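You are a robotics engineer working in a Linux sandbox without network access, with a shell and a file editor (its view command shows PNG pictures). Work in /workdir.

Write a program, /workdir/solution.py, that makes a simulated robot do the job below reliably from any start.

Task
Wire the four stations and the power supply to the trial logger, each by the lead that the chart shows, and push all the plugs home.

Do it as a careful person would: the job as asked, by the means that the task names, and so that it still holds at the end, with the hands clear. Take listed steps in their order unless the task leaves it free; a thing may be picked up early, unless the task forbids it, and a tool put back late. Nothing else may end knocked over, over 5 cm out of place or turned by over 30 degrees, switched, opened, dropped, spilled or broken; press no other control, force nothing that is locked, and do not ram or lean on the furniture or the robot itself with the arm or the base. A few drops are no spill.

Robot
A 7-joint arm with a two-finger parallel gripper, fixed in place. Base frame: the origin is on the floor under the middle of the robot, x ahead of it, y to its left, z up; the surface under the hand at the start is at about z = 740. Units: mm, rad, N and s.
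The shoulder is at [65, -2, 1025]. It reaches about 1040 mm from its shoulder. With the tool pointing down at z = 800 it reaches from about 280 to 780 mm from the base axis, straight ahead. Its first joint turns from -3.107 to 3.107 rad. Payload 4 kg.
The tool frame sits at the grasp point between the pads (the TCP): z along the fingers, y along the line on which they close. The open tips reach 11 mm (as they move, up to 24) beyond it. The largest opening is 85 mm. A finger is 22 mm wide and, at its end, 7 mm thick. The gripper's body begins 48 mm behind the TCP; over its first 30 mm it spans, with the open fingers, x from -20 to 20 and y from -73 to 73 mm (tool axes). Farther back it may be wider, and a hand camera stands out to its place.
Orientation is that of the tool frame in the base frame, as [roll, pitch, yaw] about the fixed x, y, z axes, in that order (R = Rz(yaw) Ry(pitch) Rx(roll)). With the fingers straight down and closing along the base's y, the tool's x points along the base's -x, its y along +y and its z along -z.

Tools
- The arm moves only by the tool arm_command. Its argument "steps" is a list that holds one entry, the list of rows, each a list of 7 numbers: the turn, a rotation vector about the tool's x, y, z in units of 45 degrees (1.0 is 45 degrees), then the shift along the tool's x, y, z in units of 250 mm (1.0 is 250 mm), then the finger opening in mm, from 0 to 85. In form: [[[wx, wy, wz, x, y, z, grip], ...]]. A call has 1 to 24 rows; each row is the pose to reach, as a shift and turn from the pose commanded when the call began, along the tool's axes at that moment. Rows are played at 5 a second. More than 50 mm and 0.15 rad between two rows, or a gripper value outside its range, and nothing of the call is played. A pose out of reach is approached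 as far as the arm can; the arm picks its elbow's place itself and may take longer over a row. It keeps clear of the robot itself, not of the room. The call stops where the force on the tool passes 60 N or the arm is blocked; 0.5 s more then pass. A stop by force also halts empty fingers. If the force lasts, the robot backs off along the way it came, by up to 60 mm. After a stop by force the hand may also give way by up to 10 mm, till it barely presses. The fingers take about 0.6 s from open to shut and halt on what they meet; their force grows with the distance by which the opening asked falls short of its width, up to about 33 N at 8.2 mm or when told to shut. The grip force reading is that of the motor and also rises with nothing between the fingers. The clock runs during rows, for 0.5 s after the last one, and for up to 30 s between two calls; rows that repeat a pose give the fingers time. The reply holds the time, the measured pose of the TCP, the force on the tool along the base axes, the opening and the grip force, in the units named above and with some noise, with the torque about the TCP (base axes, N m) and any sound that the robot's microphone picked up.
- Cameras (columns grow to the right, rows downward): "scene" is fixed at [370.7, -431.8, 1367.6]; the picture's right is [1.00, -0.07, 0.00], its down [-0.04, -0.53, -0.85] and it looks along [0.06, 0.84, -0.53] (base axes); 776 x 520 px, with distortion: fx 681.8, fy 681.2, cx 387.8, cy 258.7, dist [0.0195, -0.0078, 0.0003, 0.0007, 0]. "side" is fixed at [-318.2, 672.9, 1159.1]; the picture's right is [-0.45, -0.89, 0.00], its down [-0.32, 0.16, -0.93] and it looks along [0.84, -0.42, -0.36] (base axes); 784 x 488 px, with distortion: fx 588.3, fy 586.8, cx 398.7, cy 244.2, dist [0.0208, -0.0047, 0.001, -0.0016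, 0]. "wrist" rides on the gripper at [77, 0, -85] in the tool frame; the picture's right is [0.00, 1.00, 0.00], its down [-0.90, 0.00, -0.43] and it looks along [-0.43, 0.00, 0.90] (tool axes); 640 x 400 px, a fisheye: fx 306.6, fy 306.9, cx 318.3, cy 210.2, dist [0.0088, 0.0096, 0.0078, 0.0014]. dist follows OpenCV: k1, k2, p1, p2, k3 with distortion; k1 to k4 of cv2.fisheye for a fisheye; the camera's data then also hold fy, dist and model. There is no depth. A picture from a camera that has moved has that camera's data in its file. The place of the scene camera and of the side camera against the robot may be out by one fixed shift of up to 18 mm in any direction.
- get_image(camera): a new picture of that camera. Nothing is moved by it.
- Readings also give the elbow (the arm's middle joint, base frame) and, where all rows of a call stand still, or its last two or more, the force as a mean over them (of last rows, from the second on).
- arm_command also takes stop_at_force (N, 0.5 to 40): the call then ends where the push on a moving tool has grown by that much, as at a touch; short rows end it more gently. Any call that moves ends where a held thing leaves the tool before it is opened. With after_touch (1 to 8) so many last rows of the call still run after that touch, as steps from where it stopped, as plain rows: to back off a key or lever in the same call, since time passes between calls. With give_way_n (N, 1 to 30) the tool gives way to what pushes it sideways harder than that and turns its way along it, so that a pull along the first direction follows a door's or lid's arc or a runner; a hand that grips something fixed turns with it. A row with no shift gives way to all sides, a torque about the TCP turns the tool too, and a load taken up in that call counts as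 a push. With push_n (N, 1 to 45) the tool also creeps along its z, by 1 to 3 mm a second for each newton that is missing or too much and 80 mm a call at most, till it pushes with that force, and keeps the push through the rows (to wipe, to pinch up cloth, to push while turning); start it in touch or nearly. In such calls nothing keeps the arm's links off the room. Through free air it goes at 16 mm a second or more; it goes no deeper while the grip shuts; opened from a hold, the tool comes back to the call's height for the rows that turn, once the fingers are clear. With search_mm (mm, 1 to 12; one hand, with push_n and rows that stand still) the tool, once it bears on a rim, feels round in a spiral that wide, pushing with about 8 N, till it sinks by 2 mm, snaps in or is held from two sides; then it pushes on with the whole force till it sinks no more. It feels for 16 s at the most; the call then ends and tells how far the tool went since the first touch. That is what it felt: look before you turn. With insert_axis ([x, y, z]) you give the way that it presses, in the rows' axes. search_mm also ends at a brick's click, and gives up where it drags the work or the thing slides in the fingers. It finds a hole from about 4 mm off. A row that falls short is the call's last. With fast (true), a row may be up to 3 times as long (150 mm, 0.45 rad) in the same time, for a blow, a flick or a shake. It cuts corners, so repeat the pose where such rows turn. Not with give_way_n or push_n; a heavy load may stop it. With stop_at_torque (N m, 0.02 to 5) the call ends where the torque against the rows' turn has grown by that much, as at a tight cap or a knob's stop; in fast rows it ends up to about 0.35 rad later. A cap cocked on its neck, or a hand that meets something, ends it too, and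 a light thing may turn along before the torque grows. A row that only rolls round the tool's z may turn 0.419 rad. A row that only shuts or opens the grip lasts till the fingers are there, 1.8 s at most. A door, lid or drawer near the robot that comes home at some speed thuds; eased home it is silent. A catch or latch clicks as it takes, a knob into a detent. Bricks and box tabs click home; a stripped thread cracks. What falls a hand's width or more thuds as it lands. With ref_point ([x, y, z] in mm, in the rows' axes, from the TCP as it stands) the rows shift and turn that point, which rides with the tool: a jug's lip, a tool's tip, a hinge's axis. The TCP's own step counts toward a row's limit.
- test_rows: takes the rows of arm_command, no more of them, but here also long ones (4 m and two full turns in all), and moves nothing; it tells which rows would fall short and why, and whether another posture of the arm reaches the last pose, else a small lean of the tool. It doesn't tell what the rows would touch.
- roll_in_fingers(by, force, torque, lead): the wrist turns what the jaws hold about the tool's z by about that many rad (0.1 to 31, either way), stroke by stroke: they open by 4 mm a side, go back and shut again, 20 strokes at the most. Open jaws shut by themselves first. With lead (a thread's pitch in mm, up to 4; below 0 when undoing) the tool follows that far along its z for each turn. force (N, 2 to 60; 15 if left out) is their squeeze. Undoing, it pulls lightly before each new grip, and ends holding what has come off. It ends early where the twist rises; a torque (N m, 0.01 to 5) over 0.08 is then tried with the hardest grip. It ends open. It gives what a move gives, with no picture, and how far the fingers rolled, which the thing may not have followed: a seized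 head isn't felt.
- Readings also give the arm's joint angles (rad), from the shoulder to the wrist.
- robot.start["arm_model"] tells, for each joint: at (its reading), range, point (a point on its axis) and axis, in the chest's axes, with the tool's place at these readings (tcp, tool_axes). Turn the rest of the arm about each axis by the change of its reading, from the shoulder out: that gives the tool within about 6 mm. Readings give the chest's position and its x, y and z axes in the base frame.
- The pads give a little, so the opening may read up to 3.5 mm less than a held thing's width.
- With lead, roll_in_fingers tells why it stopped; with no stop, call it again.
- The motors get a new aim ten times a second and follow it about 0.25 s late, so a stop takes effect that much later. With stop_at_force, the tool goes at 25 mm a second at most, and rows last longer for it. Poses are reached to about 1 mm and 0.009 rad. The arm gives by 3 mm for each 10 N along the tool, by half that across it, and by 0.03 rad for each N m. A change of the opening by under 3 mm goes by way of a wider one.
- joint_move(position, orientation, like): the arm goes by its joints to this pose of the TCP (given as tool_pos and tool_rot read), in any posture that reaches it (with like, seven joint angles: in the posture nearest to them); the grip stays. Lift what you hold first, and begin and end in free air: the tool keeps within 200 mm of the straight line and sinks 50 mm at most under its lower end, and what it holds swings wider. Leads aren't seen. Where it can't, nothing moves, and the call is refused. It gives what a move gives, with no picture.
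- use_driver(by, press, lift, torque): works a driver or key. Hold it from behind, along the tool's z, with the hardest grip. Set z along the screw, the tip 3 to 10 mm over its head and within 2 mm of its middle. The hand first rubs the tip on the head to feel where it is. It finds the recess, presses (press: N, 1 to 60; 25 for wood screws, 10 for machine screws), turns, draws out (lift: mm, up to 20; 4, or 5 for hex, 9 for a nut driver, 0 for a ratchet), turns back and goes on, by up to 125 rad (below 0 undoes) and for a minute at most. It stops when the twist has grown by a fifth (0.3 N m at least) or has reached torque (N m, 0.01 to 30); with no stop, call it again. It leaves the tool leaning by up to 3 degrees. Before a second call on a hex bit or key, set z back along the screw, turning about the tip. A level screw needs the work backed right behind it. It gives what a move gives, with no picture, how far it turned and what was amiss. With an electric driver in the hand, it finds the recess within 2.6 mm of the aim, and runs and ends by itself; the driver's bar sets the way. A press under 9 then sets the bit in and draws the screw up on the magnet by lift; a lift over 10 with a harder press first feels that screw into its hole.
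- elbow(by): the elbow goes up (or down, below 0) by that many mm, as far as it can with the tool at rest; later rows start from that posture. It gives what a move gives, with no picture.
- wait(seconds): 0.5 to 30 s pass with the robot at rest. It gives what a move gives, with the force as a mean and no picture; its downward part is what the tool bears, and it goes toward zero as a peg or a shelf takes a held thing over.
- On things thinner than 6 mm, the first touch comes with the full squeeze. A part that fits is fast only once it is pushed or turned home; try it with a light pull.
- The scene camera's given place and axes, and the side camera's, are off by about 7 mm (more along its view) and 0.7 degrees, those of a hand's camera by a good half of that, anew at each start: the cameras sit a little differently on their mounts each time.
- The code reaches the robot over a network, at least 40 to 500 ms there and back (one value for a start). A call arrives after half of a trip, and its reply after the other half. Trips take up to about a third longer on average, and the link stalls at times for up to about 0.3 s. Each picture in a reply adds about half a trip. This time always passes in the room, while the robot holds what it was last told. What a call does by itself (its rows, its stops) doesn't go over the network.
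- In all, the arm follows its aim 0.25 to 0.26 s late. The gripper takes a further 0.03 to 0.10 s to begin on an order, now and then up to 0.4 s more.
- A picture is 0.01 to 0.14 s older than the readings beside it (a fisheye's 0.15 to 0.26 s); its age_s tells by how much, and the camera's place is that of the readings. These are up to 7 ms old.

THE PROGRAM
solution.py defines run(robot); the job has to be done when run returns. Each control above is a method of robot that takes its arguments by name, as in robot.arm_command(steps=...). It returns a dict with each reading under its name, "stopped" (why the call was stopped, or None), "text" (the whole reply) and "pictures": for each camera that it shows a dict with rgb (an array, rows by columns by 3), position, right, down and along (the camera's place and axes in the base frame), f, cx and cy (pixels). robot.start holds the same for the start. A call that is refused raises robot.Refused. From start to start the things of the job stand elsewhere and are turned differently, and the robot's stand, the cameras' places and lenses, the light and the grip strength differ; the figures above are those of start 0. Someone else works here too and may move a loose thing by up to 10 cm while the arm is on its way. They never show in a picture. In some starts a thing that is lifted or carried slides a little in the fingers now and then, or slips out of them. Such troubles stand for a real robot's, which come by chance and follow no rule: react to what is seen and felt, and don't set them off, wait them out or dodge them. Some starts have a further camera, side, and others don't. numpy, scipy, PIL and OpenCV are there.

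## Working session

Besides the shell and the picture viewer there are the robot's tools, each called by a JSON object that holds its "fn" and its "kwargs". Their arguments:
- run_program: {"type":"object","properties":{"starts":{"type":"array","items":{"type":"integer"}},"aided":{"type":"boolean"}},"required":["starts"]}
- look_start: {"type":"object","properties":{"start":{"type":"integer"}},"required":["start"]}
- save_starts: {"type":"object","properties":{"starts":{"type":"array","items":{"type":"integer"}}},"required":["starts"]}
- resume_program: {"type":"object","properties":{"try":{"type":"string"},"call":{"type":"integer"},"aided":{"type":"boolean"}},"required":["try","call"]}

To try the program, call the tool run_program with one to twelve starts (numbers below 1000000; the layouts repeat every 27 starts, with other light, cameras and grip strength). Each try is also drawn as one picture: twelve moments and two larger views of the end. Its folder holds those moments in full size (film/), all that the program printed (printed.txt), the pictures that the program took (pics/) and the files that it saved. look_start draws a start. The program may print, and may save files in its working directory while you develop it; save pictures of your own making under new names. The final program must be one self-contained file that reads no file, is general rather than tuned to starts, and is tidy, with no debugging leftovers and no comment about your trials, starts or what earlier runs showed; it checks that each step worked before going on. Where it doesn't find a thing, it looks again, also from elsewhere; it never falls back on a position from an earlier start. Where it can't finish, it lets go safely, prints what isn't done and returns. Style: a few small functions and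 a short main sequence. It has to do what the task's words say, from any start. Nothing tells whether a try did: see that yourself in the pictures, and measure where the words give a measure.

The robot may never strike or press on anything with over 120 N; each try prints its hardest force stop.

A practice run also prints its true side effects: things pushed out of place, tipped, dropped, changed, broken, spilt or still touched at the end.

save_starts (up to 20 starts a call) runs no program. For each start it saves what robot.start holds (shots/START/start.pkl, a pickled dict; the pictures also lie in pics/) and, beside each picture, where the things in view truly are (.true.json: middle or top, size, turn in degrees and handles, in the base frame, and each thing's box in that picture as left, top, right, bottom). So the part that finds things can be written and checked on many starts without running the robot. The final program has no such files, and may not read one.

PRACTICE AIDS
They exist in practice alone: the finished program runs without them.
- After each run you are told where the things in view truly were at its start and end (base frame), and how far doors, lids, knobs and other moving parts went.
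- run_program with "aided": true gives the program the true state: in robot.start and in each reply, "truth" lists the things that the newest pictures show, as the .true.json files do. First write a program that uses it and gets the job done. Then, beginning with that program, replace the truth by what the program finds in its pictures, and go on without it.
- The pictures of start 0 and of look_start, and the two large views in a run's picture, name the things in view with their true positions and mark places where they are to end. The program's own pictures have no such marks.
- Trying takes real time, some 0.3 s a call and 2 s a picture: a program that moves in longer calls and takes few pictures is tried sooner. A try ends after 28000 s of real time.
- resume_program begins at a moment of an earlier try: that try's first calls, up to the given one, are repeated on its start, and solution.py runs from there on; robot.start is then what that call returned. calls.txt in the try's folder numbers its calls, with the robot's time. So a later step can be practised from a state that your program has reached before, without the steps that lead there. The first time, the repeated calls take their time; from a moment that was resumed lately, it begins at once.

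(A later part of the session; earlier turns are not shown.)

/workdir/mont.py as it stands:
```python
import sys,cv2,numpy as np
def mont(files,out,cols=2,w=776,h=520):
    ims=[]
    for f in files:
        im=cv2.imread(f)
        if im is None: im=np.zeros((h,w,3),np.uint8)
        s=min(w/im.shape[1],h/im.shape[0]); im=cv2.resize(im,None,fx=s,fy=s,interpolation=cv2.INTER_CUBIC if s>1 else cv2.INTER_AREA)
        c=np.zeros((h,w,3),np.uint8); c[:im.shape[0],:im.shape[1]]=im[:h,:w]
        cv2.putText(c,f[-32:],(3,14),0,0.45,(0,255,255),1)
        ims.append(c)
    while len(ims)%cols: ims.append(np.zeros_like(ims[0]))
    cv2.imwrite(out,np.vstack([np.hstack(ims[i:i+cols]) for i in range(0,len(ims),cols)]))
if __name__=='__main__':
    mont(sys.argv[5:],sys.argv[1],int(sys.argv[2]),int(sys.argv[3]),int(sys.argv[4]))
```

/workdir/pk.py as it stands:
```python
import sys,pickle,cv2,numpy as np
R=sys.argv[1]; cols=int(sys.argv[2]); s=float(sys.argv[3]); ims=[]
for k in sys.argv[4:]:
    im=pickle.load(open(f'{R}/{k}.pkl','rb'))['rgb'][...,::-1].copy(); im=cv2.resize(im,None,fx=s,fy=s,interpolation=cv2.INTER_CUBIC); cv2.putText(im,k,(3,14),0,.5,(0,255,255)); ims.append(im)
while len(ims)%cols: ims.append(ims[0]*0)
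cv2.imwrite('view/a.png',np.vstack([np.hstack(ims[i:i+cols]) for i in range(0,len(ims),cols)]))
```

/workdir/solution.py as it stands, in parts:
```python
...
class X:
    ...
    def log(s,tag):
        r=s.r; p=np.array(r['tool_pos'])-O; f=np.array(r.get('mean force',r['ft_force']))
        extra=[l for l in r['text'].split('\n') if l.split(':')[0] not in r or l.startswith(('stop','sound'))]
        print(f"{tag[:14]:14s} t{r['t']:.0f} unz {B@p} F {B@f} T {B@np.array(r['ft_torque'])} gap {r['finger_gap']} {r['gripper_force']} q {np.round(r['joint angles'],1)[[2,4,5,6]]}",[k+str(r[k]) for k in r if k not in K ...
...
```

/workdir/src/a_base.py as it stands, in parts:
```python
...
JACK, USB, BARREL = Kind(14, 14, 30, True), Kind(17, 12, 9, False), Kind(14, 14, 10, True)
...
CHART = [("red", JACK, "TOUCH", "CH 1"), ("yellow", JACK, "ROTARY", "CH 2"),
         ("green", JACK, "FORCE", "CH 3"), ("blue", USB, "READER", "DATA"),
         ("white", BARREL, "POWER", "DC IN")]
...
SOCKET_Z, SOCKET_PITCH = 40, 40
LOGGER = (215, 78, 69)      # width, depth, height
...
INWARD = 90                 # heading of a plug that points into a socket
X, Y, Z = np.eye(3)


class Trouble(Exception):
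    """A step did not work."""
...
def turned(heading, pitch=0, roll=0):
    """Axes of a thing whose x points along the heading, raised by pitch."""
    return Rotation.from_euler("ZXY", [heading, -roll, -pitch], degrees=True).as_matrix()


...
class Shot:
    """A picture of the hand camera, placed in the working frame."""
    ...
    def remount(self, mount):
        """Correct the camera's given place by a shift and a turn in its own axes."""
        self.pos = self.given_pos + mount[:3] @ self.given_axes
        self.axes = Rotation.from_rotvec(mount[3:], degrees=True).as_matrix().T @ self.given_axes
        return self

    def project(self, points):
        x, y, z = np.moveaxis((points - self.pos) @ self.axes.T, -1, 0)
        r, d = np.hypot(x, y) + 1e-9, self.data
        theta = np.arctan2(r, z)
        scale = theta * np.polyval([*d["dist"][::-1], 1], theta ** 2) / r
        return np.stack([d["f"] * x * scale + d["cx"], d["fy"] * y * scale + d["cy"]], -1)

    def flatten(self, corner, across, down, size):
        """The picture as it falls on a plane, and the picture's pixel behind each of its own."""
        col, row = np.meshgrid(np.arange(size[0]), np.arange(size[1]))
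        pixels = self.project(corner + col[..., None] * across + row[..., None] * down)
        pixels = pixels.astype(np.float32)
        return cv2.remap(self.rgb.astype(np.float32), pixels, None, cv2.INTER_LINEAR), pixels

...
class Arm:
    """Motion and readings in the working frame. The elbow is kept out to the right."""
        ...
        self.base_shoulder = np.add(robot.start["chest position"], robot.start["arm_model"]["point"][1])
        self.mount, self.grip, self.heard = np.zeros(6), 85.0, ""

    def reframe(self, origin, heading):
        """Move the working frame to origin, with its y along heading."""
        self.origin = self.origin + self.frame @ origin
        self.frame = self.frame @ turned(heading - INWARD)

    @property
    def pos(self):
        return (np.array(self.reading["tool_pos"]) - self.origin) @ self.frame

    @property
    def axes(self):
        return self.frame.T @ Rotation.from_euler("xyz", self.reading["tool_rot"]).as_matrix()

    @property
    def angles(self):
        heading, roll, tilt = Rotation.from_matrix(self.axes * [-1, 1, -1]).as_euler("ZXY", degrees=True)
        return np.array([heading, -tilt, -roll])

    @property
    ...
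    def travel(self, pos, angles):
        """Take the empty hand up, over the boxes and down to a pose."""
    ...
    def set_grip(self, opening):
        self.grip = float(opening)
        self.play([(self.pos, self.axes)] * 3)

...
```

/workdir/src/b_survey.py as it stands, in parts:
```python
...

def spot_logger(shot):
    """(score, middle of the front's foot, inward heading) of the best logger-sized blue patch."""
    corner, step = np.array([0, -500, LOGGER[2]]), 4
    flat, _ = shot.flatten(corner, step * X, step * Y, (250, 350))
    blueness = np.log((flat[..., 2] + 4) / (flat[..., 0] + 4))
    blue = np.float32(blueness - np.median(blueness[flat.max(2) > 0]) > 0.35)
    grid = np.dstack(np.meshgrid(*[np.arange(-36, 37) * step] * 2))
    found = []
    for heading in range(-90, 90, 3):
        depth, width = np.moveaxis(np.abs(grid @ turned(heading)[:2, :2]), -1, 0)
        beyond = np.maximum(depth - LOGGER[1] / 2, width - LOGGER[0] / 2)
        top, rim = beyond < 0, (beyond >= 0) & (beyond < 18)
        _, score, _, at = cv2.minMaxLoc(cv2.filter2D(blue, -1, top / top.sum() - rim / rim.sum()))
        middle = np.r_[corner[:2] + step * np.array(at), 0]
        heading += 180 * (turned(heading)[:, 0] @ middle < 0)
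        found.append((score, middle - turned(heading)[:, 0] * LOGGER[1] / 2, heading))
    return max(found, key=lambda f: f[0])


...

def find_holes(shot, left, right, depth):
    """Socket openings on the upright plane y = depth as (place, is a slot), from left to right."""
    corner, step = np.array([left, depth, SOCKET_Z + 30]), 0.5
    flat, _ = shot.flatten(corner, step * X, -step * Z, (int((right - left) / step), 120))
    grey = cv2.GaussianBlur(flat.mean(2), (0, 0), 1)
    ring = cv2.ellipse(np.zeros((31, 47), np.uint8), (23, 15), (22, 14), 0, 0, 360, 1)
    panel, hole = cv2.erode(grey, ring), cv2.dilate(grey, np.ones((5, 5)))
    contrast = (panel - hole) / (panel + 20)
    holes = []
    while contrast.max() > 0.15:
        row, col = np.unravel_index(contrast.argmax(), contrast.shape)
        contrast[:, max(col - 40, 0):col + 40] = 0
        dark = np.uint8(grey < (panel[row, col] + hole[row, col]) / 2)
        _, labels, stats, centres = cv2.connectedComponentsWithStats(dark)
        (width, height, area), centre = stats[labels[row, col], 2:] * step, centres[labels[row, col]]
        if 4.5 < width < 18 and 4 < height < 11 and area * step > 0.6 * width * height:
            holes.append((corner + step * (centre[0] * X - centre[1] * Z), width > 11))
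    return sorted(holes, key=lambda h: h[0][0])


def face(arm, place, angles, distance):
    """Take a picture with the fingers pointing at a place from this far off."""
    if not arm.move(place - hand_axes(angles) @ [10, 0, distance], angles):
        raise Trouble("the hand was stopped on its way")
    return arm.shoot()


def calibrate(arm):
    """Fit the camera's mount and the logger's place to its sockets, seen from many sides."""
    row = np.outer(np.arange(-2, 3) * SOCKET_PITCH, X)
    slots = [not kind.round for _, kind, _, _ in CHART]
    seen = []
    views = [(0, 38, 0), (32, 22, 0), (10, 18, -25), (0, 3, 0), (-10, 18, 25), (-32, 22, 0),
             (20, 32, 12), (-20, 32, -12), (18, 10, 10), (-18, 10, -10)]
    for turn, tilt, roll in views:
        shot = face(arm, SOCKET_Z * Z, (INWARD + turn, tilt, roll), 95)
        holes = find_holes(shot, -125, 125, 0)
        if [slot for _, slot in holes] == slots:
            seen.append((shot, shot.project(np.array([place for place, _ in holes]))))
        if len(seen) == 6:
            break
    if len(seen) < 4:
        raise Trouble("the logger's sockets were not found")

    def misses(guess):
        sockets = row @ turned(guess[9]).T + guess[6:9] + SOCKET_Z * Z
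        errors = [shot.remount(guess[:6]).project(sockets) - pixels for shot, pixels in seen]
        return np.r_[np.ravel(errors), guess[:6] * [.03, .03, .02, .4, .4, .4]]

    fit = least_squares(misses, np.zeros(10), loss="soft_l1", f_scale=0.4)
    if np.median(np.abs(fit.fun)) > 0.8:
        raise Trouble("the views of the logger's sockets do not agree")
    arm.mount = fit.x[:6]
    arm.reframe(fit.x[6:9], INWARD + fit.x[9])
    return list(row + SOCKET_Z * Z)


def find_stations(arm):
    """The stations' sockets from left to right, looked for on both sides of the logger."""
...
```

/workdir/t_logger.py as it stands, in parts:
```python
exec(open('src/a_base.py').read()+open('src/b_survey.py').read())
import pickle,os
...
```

```bash
cd /workdir; cat xlib.py; cat solution.py; cat kin.py
```

```text
import numpy as np, pickle, time
from scipy.spatial.transform import Rotation as Rot
np.set_printoptions(precision=2,suppress=True,linewidth=200)
Z=np.array([0,0,1.])
def pose(r):
    return np.array(r['tool_pos'],float), Rot.from_euler('xyz',r['tool_rot']).as_matrix()
def ori(yaw,tilt=0,roll=0):
    return Rot.from_euler('ZXY',[yaw,-roll,-tilt],degrees=True).as_matrix()@np.diag([-1.,1,-1])
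n=np.array([.70711,.70711,0]);u=np.array([.70711,-.70711,0]);B=np.array([u,n,Z]);O=np.array([445.3,375.5,780.])
KNOWN={'stopped','text','t','tool_pos','tool_rot','ft_force','ft_torque','finger_gap','gripper_force','joint angles','elbow','chest position','chest axes','pictures','mean force','truth',"joints allow a turn about the tool's z of"}
class X:
    def __init__(s,robot): s.robot=robot; s.r=robot.start; s.g=85
    def log(s,tag):
        r=s.r; p=np.array(r['tool_pos'])-O; f=np.array(r.get('mean force',r['ft_force']))
        extra=[l for l in r['text'].split('\n') if l.split(':')[0] not in r or l.startswith(('stop','sound'))]
        print(f"{tag[:14]:14s} t{r['t']:.0f} unz {B@p} F {B@f} T {B@np.array(r['ft_torque'])} gap {r['finger_gap']} {r['gripper_force']} q {np.round(r['joint angles'],1)[[2,4,5,6]]}",[k+str(r[k]) for k in r if k not in KNOWN],' '.join(extra)[:230])
    def go(s,p,R=None,g=None,step=40,hold=0,tag='',**kw):
        p0,R0=pose(s.r); R=R0 if R is None else R; s.g=s.g if g is None else g
        rv=Rot.from_matrix(R0.T@R).as_rotvec(); d=R0.T@(np.array(p)-p0)
        n=int(min(24-hold,max(1,np.ceil(np.linalg.norm(d)/step),np.ceil(np.linalg.norm(rv)/.12))))
        rows=[[*(rv*k/n/(np.pi/4)),*(d*k/n/250),s.g] for k in list(range(1,n+1))+[n]*hold]
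        s.r=s.robot.arm_command(steps=[[list(map(float,r)) for r in rows]],**kw); s.log('go '+tag)
    def rel(s,d,g=None,step=40,hold=0,tag='',**kw):
        p0,R0=pose(s.r); s.g=s.g if g is None else g; d=R0.T@np.array(d,float)
        n=int(min(24-hold,max(1,np.ceil(np.linalg.norm(d)/step))))
        rows=[[0,0,0,*(d*k/n/250),s.g] for k in list(range(1,n+1))+[n]*hold]
        s.r=s.robot.arm_command(steps=[[list(map(float,r)) for r in rows]],**kw); s.log('rel '+tag)
    def wait(s,t=.5):
        s.r=s.robot.wait(seconds=t); s.log('wait')
    def pic(s,name,cam='wrist'):
        r=s.robot.get_image(camera=cam); c=r['pictures'][cam]; pass
        pickle.dump(dict(c,truth=r.get('truth'),reading=s.r['text']),open(f'{name}.pkl','wb')); return r
    def posture(s,p,R,like):
        s.r=s.robot.joint_move(position=list(map(float,p)),orientation=Rot.from_matrix(R).as_euler('xyz').tolist(),like=like); s.log('joint_move')
import numpy as np, pickle, time
from scipy.spatial.transform import Rotation as Rot
np.set_printoptions(precision=2,suppress=True,linewidth=200)
Z=np.array([0,0,1.])
def pose(r):
    return np.array(r['tool_pos'],float), Rot.from_euler('xyz',r['tool_rot']).as_matrix()
def ori(yaw,tilt=0,roll=0):
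    return Rot.from_euler('ZXY',[yaw,-roll,-tilt],degrees=True).as_matrix()@np.diag([-1.,1,-1])
n=np.array([.70711,.70711,0]);u=np.array([.70711,-.70711,0]);B=np.array([u,n,Z]);O=np.array([445.3,375.5,780.])
KNOWN={'stopped','text','t','tool_pos','tool_rot','ft_force','ft_torque','finger_gap','gripper_force','joint angles','elbow','chest position','chest axes','pictures','mean force','truth',"joints allow a turn about the tool's z of"}
class X:
    def __init__(s,robot): s.robot=robot; s.r=robot.start; s.g=85
    def log(s,tag):
        r=s.r; p=np.array(r['tool_pos'])-O; f=np.array(r.get('mean force',r['ft_force']))
        extra=[l for l in r['text'].split('\n') if l.split(':')[0] not in r or l.startswith(('stop','sound'))]
        print(f"{tag[:14]:14s} t{r['t']:.0f} unz {B@p} F {B@f} T {B@np.array(r['ft_torque'])} gap {r['finger_gap']} {r['gripper_force']} q {np.round(r['joint angles'],1)[[2,4,5,6]]}",[k+str(r[k]) for k in r if k not in KNOWN],' '.join(extra)[:230])
    def go(s,p,R=None,g=None,step=40,hold=0,tag='',**kw):
        p0,R0=pose(s.r); R=R0 if R is None else R; s.g=s.g if g is None else g
        rv=Rot.from_matrix(R0.T@R).as_rotvec(); d=R0.T@(np.array(p)-p0)
        n=int(min(24-hold,max(1,np.ceil(np.linalg.norm(d)/step),np.ceil(np.linalg.norm(rv)/.12))))
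        rows=[[*(rv*k/n/(np.pi/4)),*(d*k/n/250),s.g] for k in list(range(1,n+1))+[n]*hold]
        s.r=s.robot.arm_command(steps=[[list(map(float,r)) for r in rows]],**kw); s.log('go '+tag)
    def rel(s,d,g=None,step=40,hold=0,tag='',**kw):
        p0,R0=pose(s.r); s.g=s.g if g is None else g; d=R0.T@np.array(d,float)
        n=int(min(24-hold,max(1,np.ceil(np.linalg.norm(d)/step))))
        rows=[[0,0,0,*(d*k/n/250),s.g] for k in list(range(1,n+1))+[n]*hold]
        s.r=s.robot.arm_command(steps=[[list(map(float,r)) for r in rows]],**kw); s.log('rel '+tag)
    def wait(s,t=.5):
        s.r=s.robot.wait(seconds=t); s.log('wait')
    def pic(s,name,cam='wrist'):
        r=s.robot.get_image(camera=cam); c=r['pictures'][cam]; pass
        pickle.dump(dict(c,truth=r.get('truth'),reading=s.r['text']),open(f'{name}.pkl','wb')); return r
    def posture(s,p,R,like):
        s.r=s.robot.joint_move(position=list(map(float,p)),orientation=Rot.from_matrix(R).as_euler('xyz').tolist(),like=like); s.log('joint_move')
def plugs(x,col,name):
    r=x.pic(name); out=[]
    tr=r['truth']; tr=tr['things'] if isinstance(tr,dict) else tr
    for t in tr:
        if t['name']==col+' plug':
            h=t['yaw']+90; d=np.array([np.cos(np.radians(h)),np.sin(np.radians(h)),0]); c=np.array(t['centre'])-(t['size'][2]/2-25)*d
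            out.append((c,(h+180)%360-180)); print('  truth',col,B@(c-O),h,t['tilt'],t['foot_top_z'])
    return out
def transfer(x,c,h,sock,pin,tag,tilt=15,off=(0,0),search=False):
    R=ori(h,tilt); zt=R[:,2]; d=ori(h)@[-1,0,0]
    tip=740.8+11*np.sin(np.radians(tilt)); depth=23.8-(c[2]-tip)/np.cos(np.radians(tilt))
    g=c-2*d-depth*zt
    x.go(g+90*Z,R,32,tag='over'); x.go(g+30*Z,R); x.wait(); x.pic(tag+'_pre'); x.go(g,R,step=10); x.go(g,R)
    x.rel([0,0,0],g=0,hold=2,tag='shut'); x.pic(tag+'_shut')
    p,Rg=pose(x.r); inh=Rg.T@(c-p); inh[1]=0
    x.rel([0,0,50],step=20,tag='lift'); x.wait(); x.pic(tag+'_lift')
    R=ori(45,tilt); home=sock-15*n-R@inh+off[0]*u+off[1]*Z
    x.go(home-(pin+30)*n+20*Z,R,step=25,tag='carry'); x.go(home-(pin+6)*n,R,step=15); x.go(home-(pin+6)*n,R); x.wait(); x.pic(tag+'_front'); print('  home',B@(home-O))
    if search:
        x.rel(12*n,step=2,stop_at_force=3,tag='touch'); x.pic(tag+'_touch')
        x.rel([0,0,0],hold=2,push_n=20,search_mm=5,insert_axis=list(map(float,R.T@n)),tag='search'); x.wait()
    else:
        for k in range((pin+14)//3):
            x.rel(3*n,hold=2,tag='in')
            if -np.dot(x.r['mean force'],n)>25: break
    x.pic(tag+'_home'); x.rel(-4*n,hold=2,tag='back'); 
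    x.rel([0,0,0],g=30,hold=2,tag='open'); x.go(pose(x.r)[0]-25*zt*0+50*Z-10*n,R,tag='up'); x.wait(); x.pic(tag+'_done')
    x.go(O-100*n+200*Z,ori(45)); x.wait()
def run(robot):
    x=X(robot)
    x.posture(O-100*n+230*Z,ori(45),[-0.1,1.45,-1.65,1.8,1.5,1.6,2.0]); x.wait()
    P=plugs(x,'red','o0'); c,h=max(P,key=lambda p:p[0]@n)
    transfer(x,c,h,O-80*u,30,'r1')
    P=plugs(x,'red','o1'); c,h=min(P,key=lambda p:p[0][2])
    transfer(x,c,h,O-305*u+67*n,30,'r2',off=(2,-2),search=True)
    P=plugs(x,'red','o2')
    x.posture(O-100*n+230*Z,ori(45),[-0.1,1.45,-1.65,1.8,-1.6,-1.6,-1.1]); x.wait()
    P=plugs(x,'blue','o3'); c,h=max(P,key=lambda p:p[0]@n)
    transfer(x,c,h,O+40*u,9,'b1')
    P=plugs(x,'blue','o4'); c,h=min(P,key=lambda p:p[0][2])
    transfer(x,c,h,O+300*u+67*n,9,'b2',off=(2,2),search=True)
    P=plugs(x,'blue','o5')
import numpy as np,pickle
from scipy.spatial.transform import Rotation as Rot
from scipy.optimize import least_squares
np.set_printoptions(precision=2,suppress=True,linewidth=170)
s=pickle.load(open('shots/0/start.pkl','rb')); M=s['arm_model']; chest=np.array(s['chest position'])
def fk(q):
    R=np.eye(3);t=np.zeros(3);pts=[]
    for a,p,d in zip(M['axis'],M['point'],np.array(q)-M['at']):
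        p=np.array(p);pts.append(R@p+t+chest); r=Rot.from_rotvec(np.array(a)*d).as_matrix(); t=t+R@(p-r@p); R=R@r
    return R@M['tcp']+t+chest,R@np.array(M['tool_axes']).T,pts
def ori(yaw,tilt=0,roll=0):
    return Rot.from_euler('ZXY',[yaw,-roll,-tilt]).as_matrix()@np.diag([-1.,1,-1])
def ik(p,R,q0,q3=None):
    def f(q):
        a,b,pts=fk(q); return np.r_[(a-p),300*Rot.from_matrix(R.T@b).as_rotvec(),.5*(q-q0),0 if q3 is None else 50*(q[2]-q3)]
    r=least_squares(f,q0); return r.x,np.linalg.norm(r.fun[:6])
if __name__=='__main__':
  print(fk([0.178, 1.463, -1.674, 1.557, 1.459, 1.67, 2.197])[0],'416.5, 369.6, 805.6', np.array(M['point'])[0])
  for q3 in (-1.0,1.0):
    print('q3',q3)
    for name,p in dict(touch=(300,600,790),log=(480,300,790),read=(840,50,790),pow=(900,-20,790),near=(300,300,760),blue=(500,60,760)).items():
      for yaw in (45,-45,135,215):
        q0=np.array([np.arctan2(p[1],p[0]-60)+.6*q3,.9,q3,1.4,np.sign(q3)*2.3,-1.3,np.radians(yaw-45)+q3*.7])
        q,e=ik(np.array(p),ori(np.radians(yaw),.4),q0,q3); print(name,yaw,q,round(e,1),fk(q)[2][3].round())
```

View /workdir/start0/pics/000_scene.png

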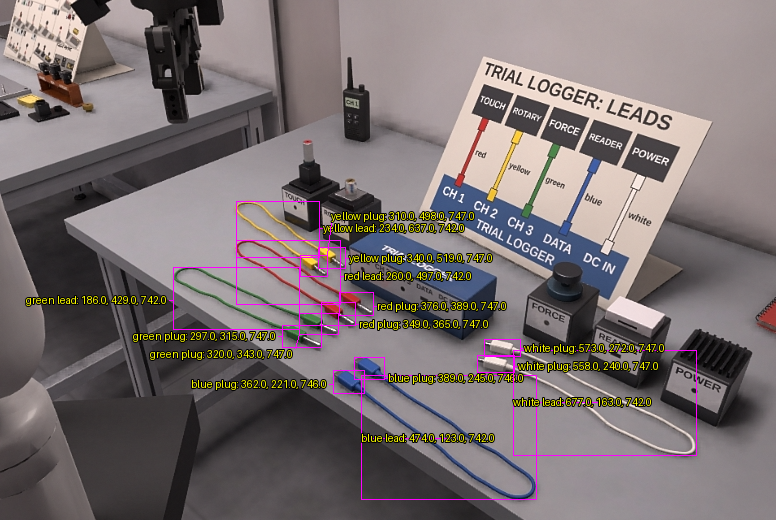

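```bash
cd /workdir; ls runs/005_start0 view shots/0 shots/0/pics; cat o1.py; python3 pk.py runs/005_start0 2 1 o0 o1 o3 o5; python3 -c "
import json
d=json.load(open('shots/0/pics/000_scene.true.json')); print(json.dumps(d)[:1500])"
```

```text
runs/005_start0:
b1_done.pkl
b1_front.pkl
b1_home.pkl
b1_lift.pkl
b1_pre.pkl
b1_shut.pkl
b2_done.pkl
b2_front.pkl
b2_home.pkl
b2_lift.pkl
b2_pre.pkl
b2_shut.pkl
b2_touch.pkl
calls.txt
film
film.png
o0.pkl
o1.pkl
o2.pkl
o3.pkl
o4.pkl
o5.pkl
pics
printed.txt
r1_done.pkl
r1_front.pkl
r1_home.pkl
r1_lift.pkl
r1_pre.pkl
r1_shut.pkl
r2_done.pkl
r2_front.pkl
r2_home.pkl
r2_lift.pkl
r2_pre.pkl
r2_shut.pkl
r2_touch.pkl
solution.py

shots/0:
pics
start.pkl

shots/0/pics:
000_scene.json
000_scene.png
000_scene.true.json
000_side.json
000_side.png
000_side.true.json
000_wrist.json
000_wrist.png
000_wrist.true.json

view:
a.png
b.png
from geo import *
R='runs/003_start0/pics/'
Z=np.array([0,0,1.]); a=np.radians(45.0); n=np.array([np.cos(a),np.sin(a),0]);u=np.array([n[1],-n[0],0])
def ortho(c,o,a,b,w,h,s,grid=10):
    X,Y=np.meshgrid(np.arange(-w,w+s/2,s),np.arange(-h,h+s/2,s))
    px=proj(c,o+X[...,None]*a+Y[...,None]*b).astype(np.float32)
    im=cv2.remap(c['rgb'],px[...,0],px[...,1],cv2.INTER_CUBIC)
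    for x in np.arange(-(w//grid)*grid,w+1,grid):
        for y in np.arange(-(h//grid)*grid,h+1,grid):
            cv2.circle(im,(int(round((x+w)/s)),int(round((y+h)/s))),1 if (x%50 or y%50) else 3,(255,0,255),-1)
    return im
if __name__=='__main__':
    c3=np.array([439.8,368.2,781.5])
    A=ortho(loadpic(R+'018_wrist.png'),c3,u,-Z,150,60,.25)
    B=ortho(loadpic(R+'014_wrist.png'),c3+200*u+67*n,u,-Z,150,60,.25)
    D=np.hstack([ortho(loadpic(R+'035_wrist.png'),np.array([349,365,747.]),u,-n,50,30,.125)[:480,:400*2][:, ::1][::2,::2],ortho(loadpic(R+'044_wrist.png'),np.array([362,221,746.]),u,-n,50,30,.25)[:240,:400],ortho(loadpic(R+'047_wrist.png'),np.array([558,240,747.]),u,-n,50,30,.25)[:240,:401]])
    cv2.imwrite('view/a.png',np.vstack([A,B,D])[...,::-1])
    cv2.imwrite('view/b.png',ortho(loadpic(R+'002_wrist.png'),c3*[1,1,0]+[0,0,810],u,-n,500,300,.7,50)[...,::-1])
{"time_s": 0.0, "things": [{"name": "red lead", "centre": [260.0, 497.0, 742.0], "corners": [[328.0, 391.0, 747.0], [355.0, 414.0, 747.0], [197.0, 591.0, 742.0], [178.0, 574.0, 742.0]], "top_z": 747.0, "box": [236, 240, 340, 304]}, {"name": "red plug", "centre": [349.0, 365.0, 747.0], "size": [14.0, 14.0, 70.0], "yaw": -139.0, "tilt": 90, "foot_top_z": [740.0, 754.0], "box": [321, 302, 355, 325]}, {"name": "red plug", "centre": [376.0, 389.0, 747.0], "size": [14.0, 14.0, 70.0], "yaw": -139.0, "tilt": 90, "foot_top_z": [740.0, 754.0], "box": [339, 292, 373, 315]}, {"name": "yellow lead", "centre": [234.0, 637.0, 742.0], "corners": [[291.0, 525.0, 747.0], [320.0, 546.0, 747.0], [183.0, 735.0, 742.0], [161.0, 720.0, 742.0]], "top_z": 747.0, "box": [236, 201, 319, 257]}, {"name": "yellow plug", "centre": [310.0, 498.0, 747.0], "size": [14.0, 14.0, 70.0], "yaw": -145.0, "tilt": 90, "foot_top_z": [740.0, 754.0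], "box": [300, 255, 327, 276]}, {"name": "yellow plug", "centre": [340.0, 519.0, 747.0], "size": [14.0, 14.0, 70.0], "yaw": -145.0, "tilt": 90, "foot_top_z": [740.0, 754.0], "box": [318, 247, 345, 268]}, {"name": "green lead", "centre": [186.0, 429.0, 742.0], "corners": [[88.0, 490.0, 742.0], [272.0, 336.0, 747.0], [295.0, 364.0, 747.0], [107.0, 513.0, 742.0]], "top_z": 747.0, "box": [173, 267, 299, 329]}, {"name": "green plug", "centre": [297.0, 315.0, 747.0], "size": [14.0, 14.0, 70.0], "yaw": -129.0, "tilt": 90, "foot_top_z": [740.0, 754.0], "box": [282, 325, 321, 347]}, {
```

View /workdir/view/a.png

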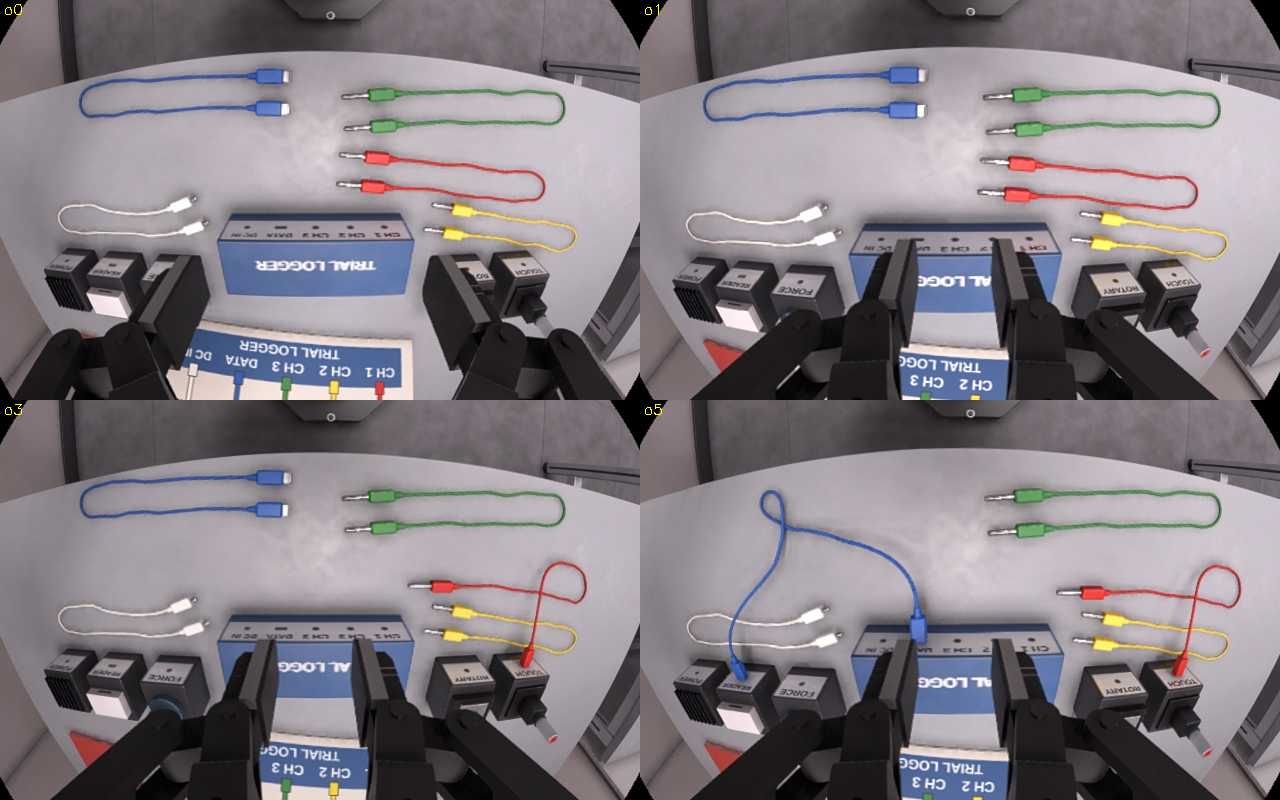

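```bash
cd /workdir; python3 mont.py view/b.png 3 600 402 shots/{3,5,7,14,19,20,21,22,24}/pics/000_scene.png
```

```text
(no output)
```

View /workdir/view/b.png

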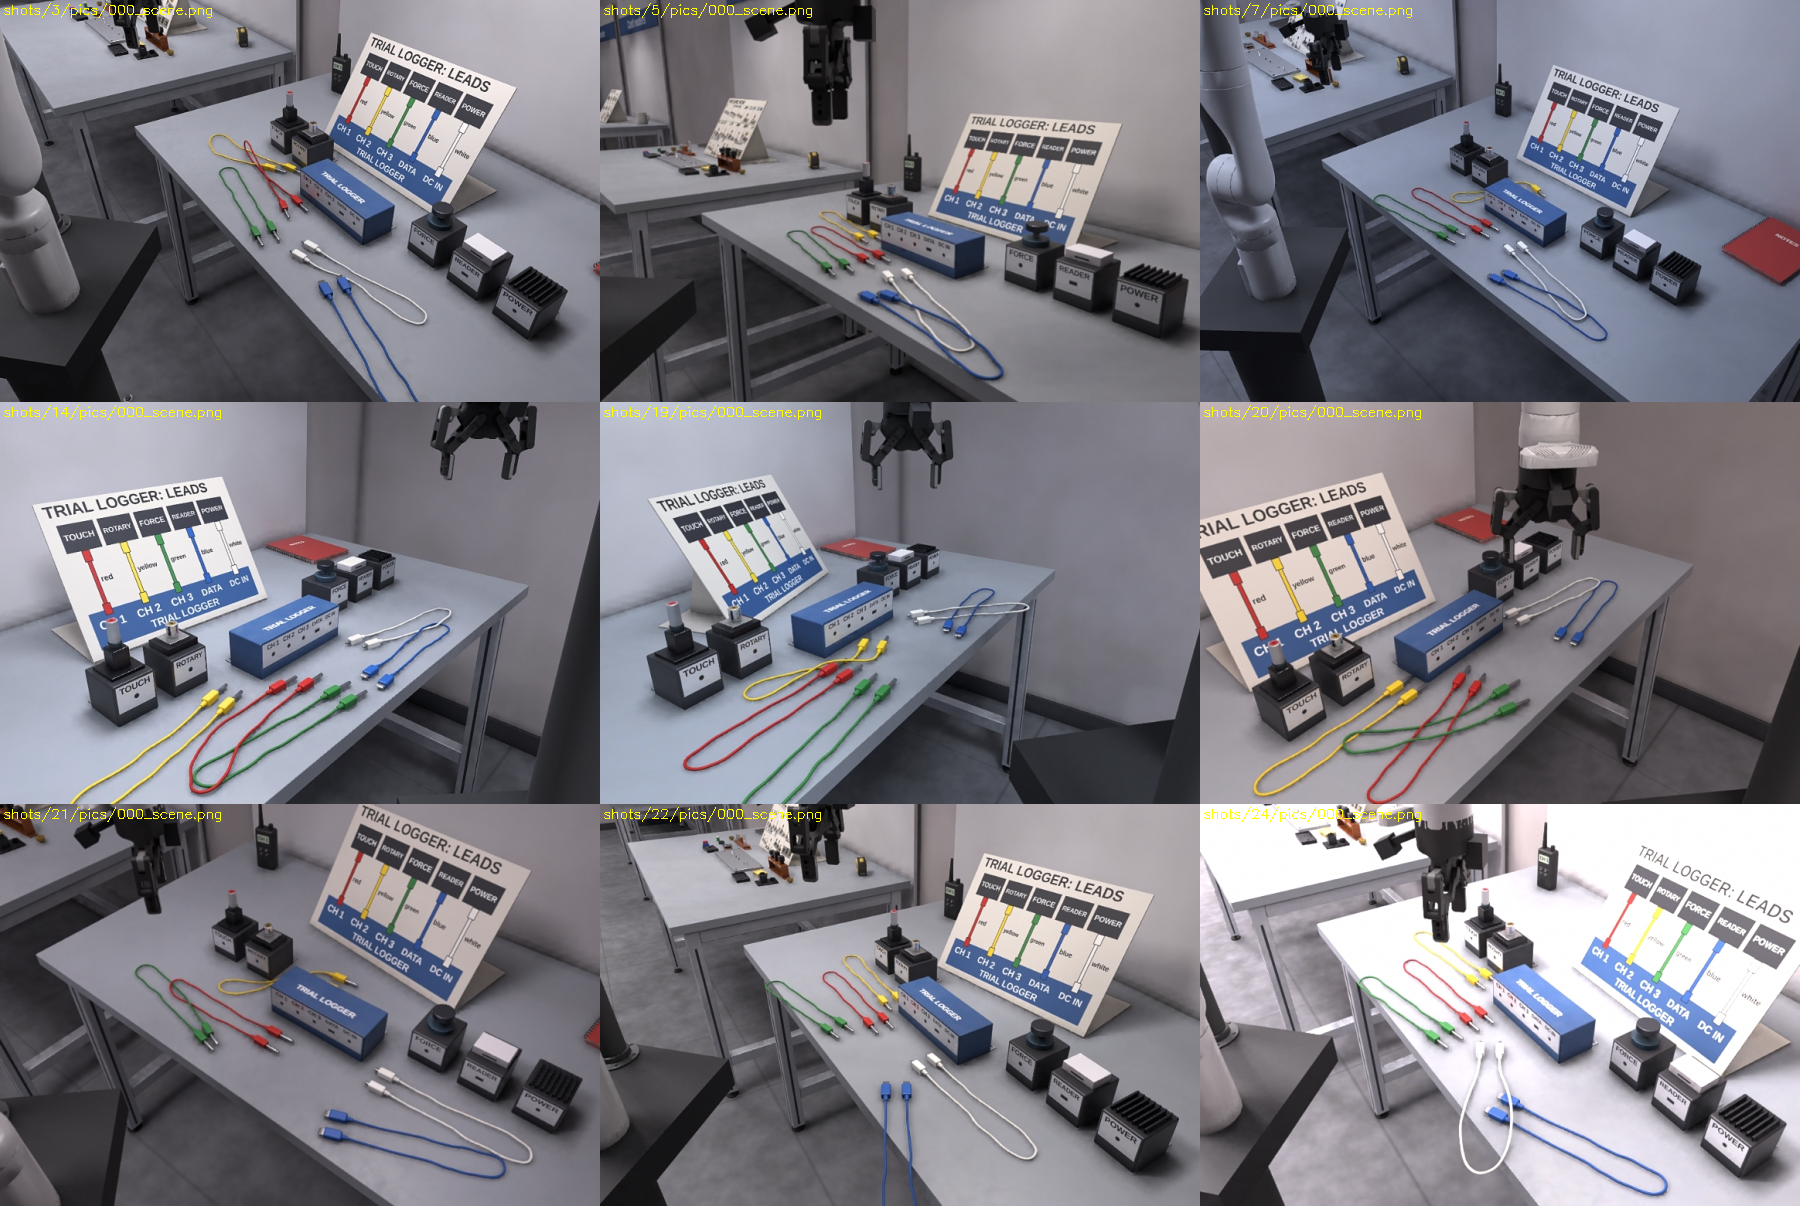

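```bash
cd /workdir; python3 - <<'E'
s=open('src/b_survey.py').read()
a=s.index('def spot_logger'); b=s.index('def find_holes')
s=s[:a]+'''def spot_logger(shot, base):
    """(score, middle of the front's foot, inward heading) of the best logger-sized blue patch."""
    corner, step = np.r_[shot.pos[:2] - 600, LOGGER[2]], 4
    flat, _ = shot.flatten(corner, step * X, step * Y, (300, 300))
    blueness = np.log((flat[..., 2] + 4) / (flat[..., 0] + 4))
    blue = np.float32(blueness - np.median(blueness[flat.max(2) > 0]) > 0.35)
    grid = np.dstack(np.meshgrid(*[np.arange(-36, 37) * step] * 2))
    found = []
    for heading in range(-90, 90, 3):
        depth, width = np.moveaxis(np.abs(grid @ turned(heading)[:2, :2]), -1, 0)
        beyond = np.maximum(depth - LOGGER[1] / 2, width - LOGGER[0] / 2)
        top, rim = beyond < 0, (beyond >= 0) & (beyond < 18)
        _, score, _, at = cv2.minMaxLoc(cv2.filter2D(blue, -1, top / top.sum() - rim / rim.sum()))
        middle = np.r_[corner[:2] + step * np.array(at), 0]
        heading += 180 * (turned(heading)[:, 0] @ (middle - base) < 0)
        found.append((score, middle - turned(heading)[:, 0] * LOGGER[1] / 2, heading))
    return max(found, key=lambda f: f[0])


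def find_logger(arm):
    """Put the working frame roughly at the logger, looking round for it if need be."""
    found = [spot_logger(Shot(arm.robot.start["pictures"]["wrist"], arm.origin, arm.frame), arm.base)]
    for azimuth in (35, 10, 60, -15):
        if max(f[0] for f in found) > 0.72:
            break
        arm.repose(turned(azimuth) @ [440, 0, 330], (azimuth, 10, 0), True)
        found.append(spot_logger(arm.shoot(), arm.base))
    score, origin, heading = max(found, key=lambda f: f[0])
    if score < 0.55:
        raise Trouble("the logger was not found")
    arm.reframe(origin, heading)
    arm.repose(HUB, (INWARD, 25, 0), True)
    score, origin, heading = spot_logger(arm.shoot(), arm.base)
    if score > 0.65:
        arm.reframe(origin, heading)


'''+s[b:]
a=s.index('def calibrate'); b=s.index('    if len(seen) < 4')
s=s[:a]+'''def number_holes(holes):
    """{column of the chart: place} for the holes that stand in one row with the logger's slot."""
    first = [kind for _, kind, _, _ in CHART].index(USB)
    rows = [{}]
    for anchor in (place for place, slot in holes if slot):
        rows.append({})
        for place, slot in holes:
            steps = (place - anchor) / SOCKET_PITCH
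            column = first + round(steps[0])
            if 0 <= column < len(CHART) and slot == (column == first) \\
                    and abs(steps[0] - round(steps[0])) < 0.2 and abs(steps[2]) < 0.15:
                rows[-1][column] = place
    return max(rows, key=len)


def calibrate(arm):
    """Fit the camera's mount and the logger's place to its sockets, seen from many sides."""
    row = np.outer(np.arange(-2, 3) * SOCKET_PITCH, X)
    seen = []
    views = [(0, 38, 0), (32, 22, 0), (10, 18, -25), (0, 3, 0), (-10, 18, 25), (-32, 22, 0),
             (20, 32, 12), (-20, 32, -12), (18, 10, 10), (-18, 10, -10)]
    for turn, tilt, roll in views:
        shot = face(arm, SOCKET_Z * Z, (INWARD + turn, tilt, roll), 95)
        holes = number_holes(find_holes(shot, -125, 125, 0))
        if len(holes) >= 3:
            seen.append((shot, list(holes), shot.project(np.array(list(holes.values())))))
        if len(seen) == 6:
            break
'''+s[b:]
s=s.replace('''        errors = [shot.remount(guess[:6]).project(sockets) - pixels for shot, pixels in seen]
        return np.r_[np.ravel(errors),''','''        errors = [shot.remount(guess[:6]).project(sockets[columns]) - pixels for shot, columns, pixels in seen]
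        return np.r_[np.ravel(np.vstack(errors)),''')
open('src/b_survey.py','w').write(s)
s=open('src/a_base.py').read()
s=s.replace('''X, Y, Z = np.eye(3)
''','''HUB = np.array([0, -100, 270])      # free air in front of the logger
X, Y, Z = np.eye(3)
''')
s=s.replace('''    @property
    def pos(self):''','''    @property
    def base(self):
        return -self.origin @ self.frame

    @property
    def pos(self):''')
open('src/a_base.py','w').write(s)
E
cat > dbg.py <<'E'


# ==== development appendix
import pickle, traceback, builtins
np.set_printoptions(precision=1, suppress=True, linewidth=220)
LOG = open("log.txt", "w")
def note(*a):
    builtins.print(*a, file=LOG, flush=True)
_print = builtins.print
def print(*a):
    _print(*a); note("PRINT", *a)
_play, _shoot, _repose, _lsq = Arm.play, Arm.shoot, Arm.repose, least_squares
import sys
def who():
    f = sys._getframe(2); out = []
    while f and f.f_code.co_name not in ("run", "_run") and len(out) < 4:
        out.append(f.f_code.co_name); f = f.f_back
    return "<".join(out)
def state(s):
    r = s.reading
    return (f"t{r['t']:.0f} p{s.pos} a{s.angles} F{np.array(r.get('mean force', r['ft_force'])) @ s.frame} gap {s.gap} q{np.array(r['joint angles'])}"
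            f" {r.get('heard', '')} {r.get('the tool went since the first touch', '')} {str(r['stopped'] or '')[:90]}")
def play(s, poses, **o):
    ok = _play(s, poses, **o); note(who(), state(s)); return ok
def repose(s, *a):
    _repose(s, *a); note("REPOSE", who(), state(s))
NP = [0]
class Spy:
    def __init__(s, robot): s.r = robot; s.truth = None
    def __getattr__(s, k): return getattr(s.r, k)
    def get_image(s, **k):
        r = s.r.get_image(**k); s.truth = r.get("truth"); return r
def shoot(s):
    shot = _shoot(s); NP[0] += 1
    d = dict(shot.data); d["png"] = cv2.imencode(".png", d.pop("rgb"))[1]
    pickle.dump(dict(data=d, origin=s.origin, frame=s.frame, mount=s.mount, truth=s.robot.truth, who=who(), pos=s.pos, angles=s.angles, gap=s.gap), open(f"s{NP[0]:03d}.pkl", "wb"))
    note("SHOT", NP[0], who()); return shot
Arm.play, Arm.shoot, Arm.repose = play, shoot, repose
_run = run
def run(robot):
    try:
        _run(Spy(robot))
    except Exception:
        print(traceback.format_exc()[-900:])
E
cat > x1.py <<'E'


def run(robot):
    arm = Arm(robot)
    find_logger(arm)
    o = arm.origin.copy()
    calibrate(arm)
    st = find_stations(arm)
    print("origin", arm.origin.round(1), "moved", (arm.origin - o).round(1), round(np.degrees(np.arctan2(arm.frame[1, 1], arm.frame[0, 1])), 2), "mount", arm.mount.round(2).tolist(), "st", np.array(st)[:, :2].round(1).tolist(), "t", arm.reading["t"])
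    pickle.dump(dict(origin=arm.origin, frame=arm.frame, mount=arm.mount, st=st), open("survey.pkl", "wb"))
    arm.set_grip(85)
    for p, a in [((-170, -50, 250), (90, 15, 0)), ((0, -50, 250), (90, 15, 0)), ((170, -50, 250), (90, 15, 0))]:
        arm.travel(np.array(p), a); arm.shoot()
E
cat > mk.sh <<'E'
#!/bin/bash
cd /workdir; (for f in "$@"; do cat $f; done) > solution.py; python3 -m py_compile solution.py && wc -l solution.py
E
chmod +x mk.sh; ./mk.sh src/a_base.py src/b_survey.py x1.py dbg.py
```

```text
404 solution.py
```

{"fn": "run_program", "kwargs": {"starts": [0,5,8]}}

```text
start 0: the program ran to its end; ended at 51 s after 28 calls; force stops 0; side effects: none; picture: runs/008_start0/film.png
truly, at the start (base frame, mm): red lead middle [260.0, 497.0, 742.0]; red plug middle [349.0, 365.0, 747.0], turned -139.0 degrees; red plug middle [376.0, 389.0, 747.0], turned -139.0 degrees; yellow lead middle [234.0, 637.0, 742.0]; yellow plug middle [310.0, 498.0, 747.0], turned -145.0 degrees; yellow plug middle [340.0, 519.0, 747.0], turned -145.0 degrees; green lead middle [186.0, 429.0, 742.0]; green plug middle [297.0, 315.0, 747.0], turned -129.0 degrees; green plug middle [320.0, 343.0, 747.0], turned -129.0 degrees; blue lead middle [474.0, 123.0, 742.0]; blue plug middle [362.0, 221.0, 746.0], turned 42.0 degrees; blue plug middle [389.0, 245.0, 746.0], turned 41.0 degrees; white lead middle [677.0, 163.0, 742.0]; white plug middle [558.0, 240.0, 747.0], turned 64.0 degrees; white plug middle [573.0, 272.0, 747.0], turned 64.0 degrees
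truly, at the end (base frame, mm): red lead middle [260.0, 497.0, 742.0]; red plug middle [349.0, 365.0, 747.0], turned -139.0 degrees; red plug middle [376.0, 389.0, 747.0], turned -139.0 degrees; yellow lead middle [234.0, 637.0, 742.0]; yellow plug middle [310.0, 498.0, 747.0], turned -145.0 degrees; yellow plug middle [340.0, 519.0, 747.0], turned -145.0 degrees; green lead middle [186.0, 429.0, 742.0]; green plug middle [297.0, 315.0, 747.0], turned -129.0 degrees; green plug middle [320.0, 343.0, 747.0], turned -129.0 degrees; blue lead middle [474.0, 123.0, 742.0]; blue plug middle [362.0, 221.0, 746.0], turned 42.0 degrees; blue plug middle [389.0, 245.0, 746.0], turned 41.0 degrees; white lead middle [677.0, 163.0, 742.0]; white plug middle [558.0, 240.0, 747.0], turned 64.0 degrees; white plug middle [573.0, 272.0, 747.0], turned 64.0 degrees; wiring chart middle [705.0, 558.0, 873.0], turned -52.0 degrees
origin [444.8 375.6 739.4] moved [ 0.6  6.  -0.6] 44.91 mount [2.16, 3.26, 8.4, -0.07, 0.07, 0.2] st [[-304.9, 66.4], [-205.0, 66.5], [200.1, 67.1], [299.9, 67.2], [399.7, 67.3]] t 39.1

start 5: the program ran to its end; ended at 57 s after 28 calls; force stops 0; side effects: none; picture: runs/008_start5/film.png
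truly, at the start (base frame, mm): red lead middle [370.0, 466.0, 742.0]; red plug middle [455.0, 331.0, 747.0], turned -141.0 degrees; red plug middle [483.0, 353.0, 747.0], turned -141.0 degrees; yellow lead middle [349.0, 606.0, 742.0]; yellow plug middle [424.0, 465.0, 747.0], turned -145.0 degrees; yellow plug middle [453.0, 486.0, 747.0], turned -145.0 degrees; green lead middle [321.0, 418.0, 742.0]; green plug middle [394.0, 276.0, 747.0], turned -146.0 degrees; green plug middle [424.0, 296.0, 747.0], turned -146.0 degrees; blue lead middle [604.0, 61.0, 744.0]; blue plug middle [487.0, 163.0, 746.0], turned 48.0 degrees; blue plug middle [519.0, 171.0, 746.0], turned 52.0 degrees; white lead middle [591.0, 125.0, 742.0]; white plug middle [509.0, 249.0, 747.0], turned 26.0 degrees; white plug middle [543.0, 264.0, 747.0], turned 29.0 degrees
truly, at the end (base frame, mm): red lead middle [370.0, 466.0, 742.0]; red plug middle [455.0, 331.0, 747.0], turned -141.0 degrees; red plug middle [483.0, 353.0, 747.0], turned -141.0 degrees; yellow lead middle [349.0, 606.0, 742.0]; yellow plug middle [424.0, 465.0, 747.0], turned -145.0 degrees; yellow plug middle [453.0, 486.0, 747.0], turned -145.0 degrees; green lead middle [321.0, 418.0, 742.0]; green plug middle [394.0, 276.0, 747.0], turned -146.0 degrees; green plug middle [424.0, 296.0, 747.0], turned -146.0 degrees; blue lead middle [604.0, 61.0, 744.0]; blue plug middle [487.0, 163.0, 746.0], turned 48.0 degrees; blue plug middle [519.0, 171.0, 746.0], turned 52.0 degrees; white lead middle [591.0, 125.0, 742.0]; white plug middle [509.0, 249.0, 747.0], turned 26.0 degrees; white plug middle [543.0, 264.0, 747.0], turned 29.0 degrees
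origin [551.3 340.2 739.6] moved [ 6.8 -5.9 -0.4] 44.99 mount [-3.48, 0.19, 0.41, -0.11, -0.57, -0.31] st [[-304.9, 66.9], [-204.8, 67.0], [200.1, 67.1], [300.3, 67.1], [400.1, 67.1]] t 44.5

start 8: the program ran to its end; ended at 53 s after 28 calls; force stops 0; side effects: none; picture: runs/008_start8/film.png
truly, at the start (base frame, mm): red lead middle [298.0, 385.0, 742.0]; red plug middle [392.0, 257.0, 747.0], turned -137.0 degrees; red plug middle [419.0, 281.0, 747.0], turned -137.0 degrees; yellow lead middle [248.0, 533.0, 742.0]; yellow plug middle [330.0, 397.0, 747.0], turned -142.0 degrees; yellow plug middle [358.0, 419.0, 747.0], turned -142.0 degrees; green lead middle [242.0, 306.0, 742.0]; green plug middle [355.0, 193.0, 747.0], turned -128.0 degrees; green plug middle [377.0, 222.0, 747.0], turned -128.0 degrees; blue lead middle [541.0, 15.0, 742.0]; blue plug middle [423.0, 105.0, 746.0], turned 46.0 degrees; blue plug middle [448.0, 131.0, 746.0], turned 46.0 degrees; white lead middle [600.0, 127.0, 742.0]; white plug middle [461.0, 179.0, 747.0], turned 62.0 degrees; white plug middle [478.0, 211.0, 747.0], turned 62.0 degrees
truly, at the end (base frame, mm): red lead middle [298.0, 385.0, 742.0]; red plug middle [392.0, 257.0, 747.0], turned -137.0 degrees; red plug middle [419.0, 281.0, 747.0], turned -137.0 degrees; yellow lead middle [248.0, 533.0, 742.0]; yellow plug middle [330.0, 397.0, 747.0], turned -142.0 degrees; yellow plug middle [358.0, 419.0, 747.0], turned -142.0 degrees; green lead middle [242.0, 306.0, 742.0]; green plug middle [355.0, 193.0, 747.0], turned -128.0 degrees; green plug middle [377.0, 222.0, 747.0], turned -128.0 degrees; blue lead middle [541.0, 15.0, 742.0]; blue plug middle [423.0, 105.0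, 746.0], turned 46.0 degrees; blue plug middle [448.0, 131.0, 746.0], turned 46.0 degrees; white lead middle [600.0, 127.0, 742.0]; white plug middle [461.0, 179.0, 747.0], turned 62.0 degrees; white plug middle [478.0, 211.0, 747.0], turned 62.0 degrees
origin [480.4 269.  739.7] moved [-2.7 -7.8 -0.3] 44.8 mount [1.3, -1.79, -0.76, 0.23, -0.34, 0.03] st [[-305.1, 66.3], [-205.0, 66.3], [199.7, 67.7], [299.8, 67.6], [399.5, 67.8]] t 42.5
```

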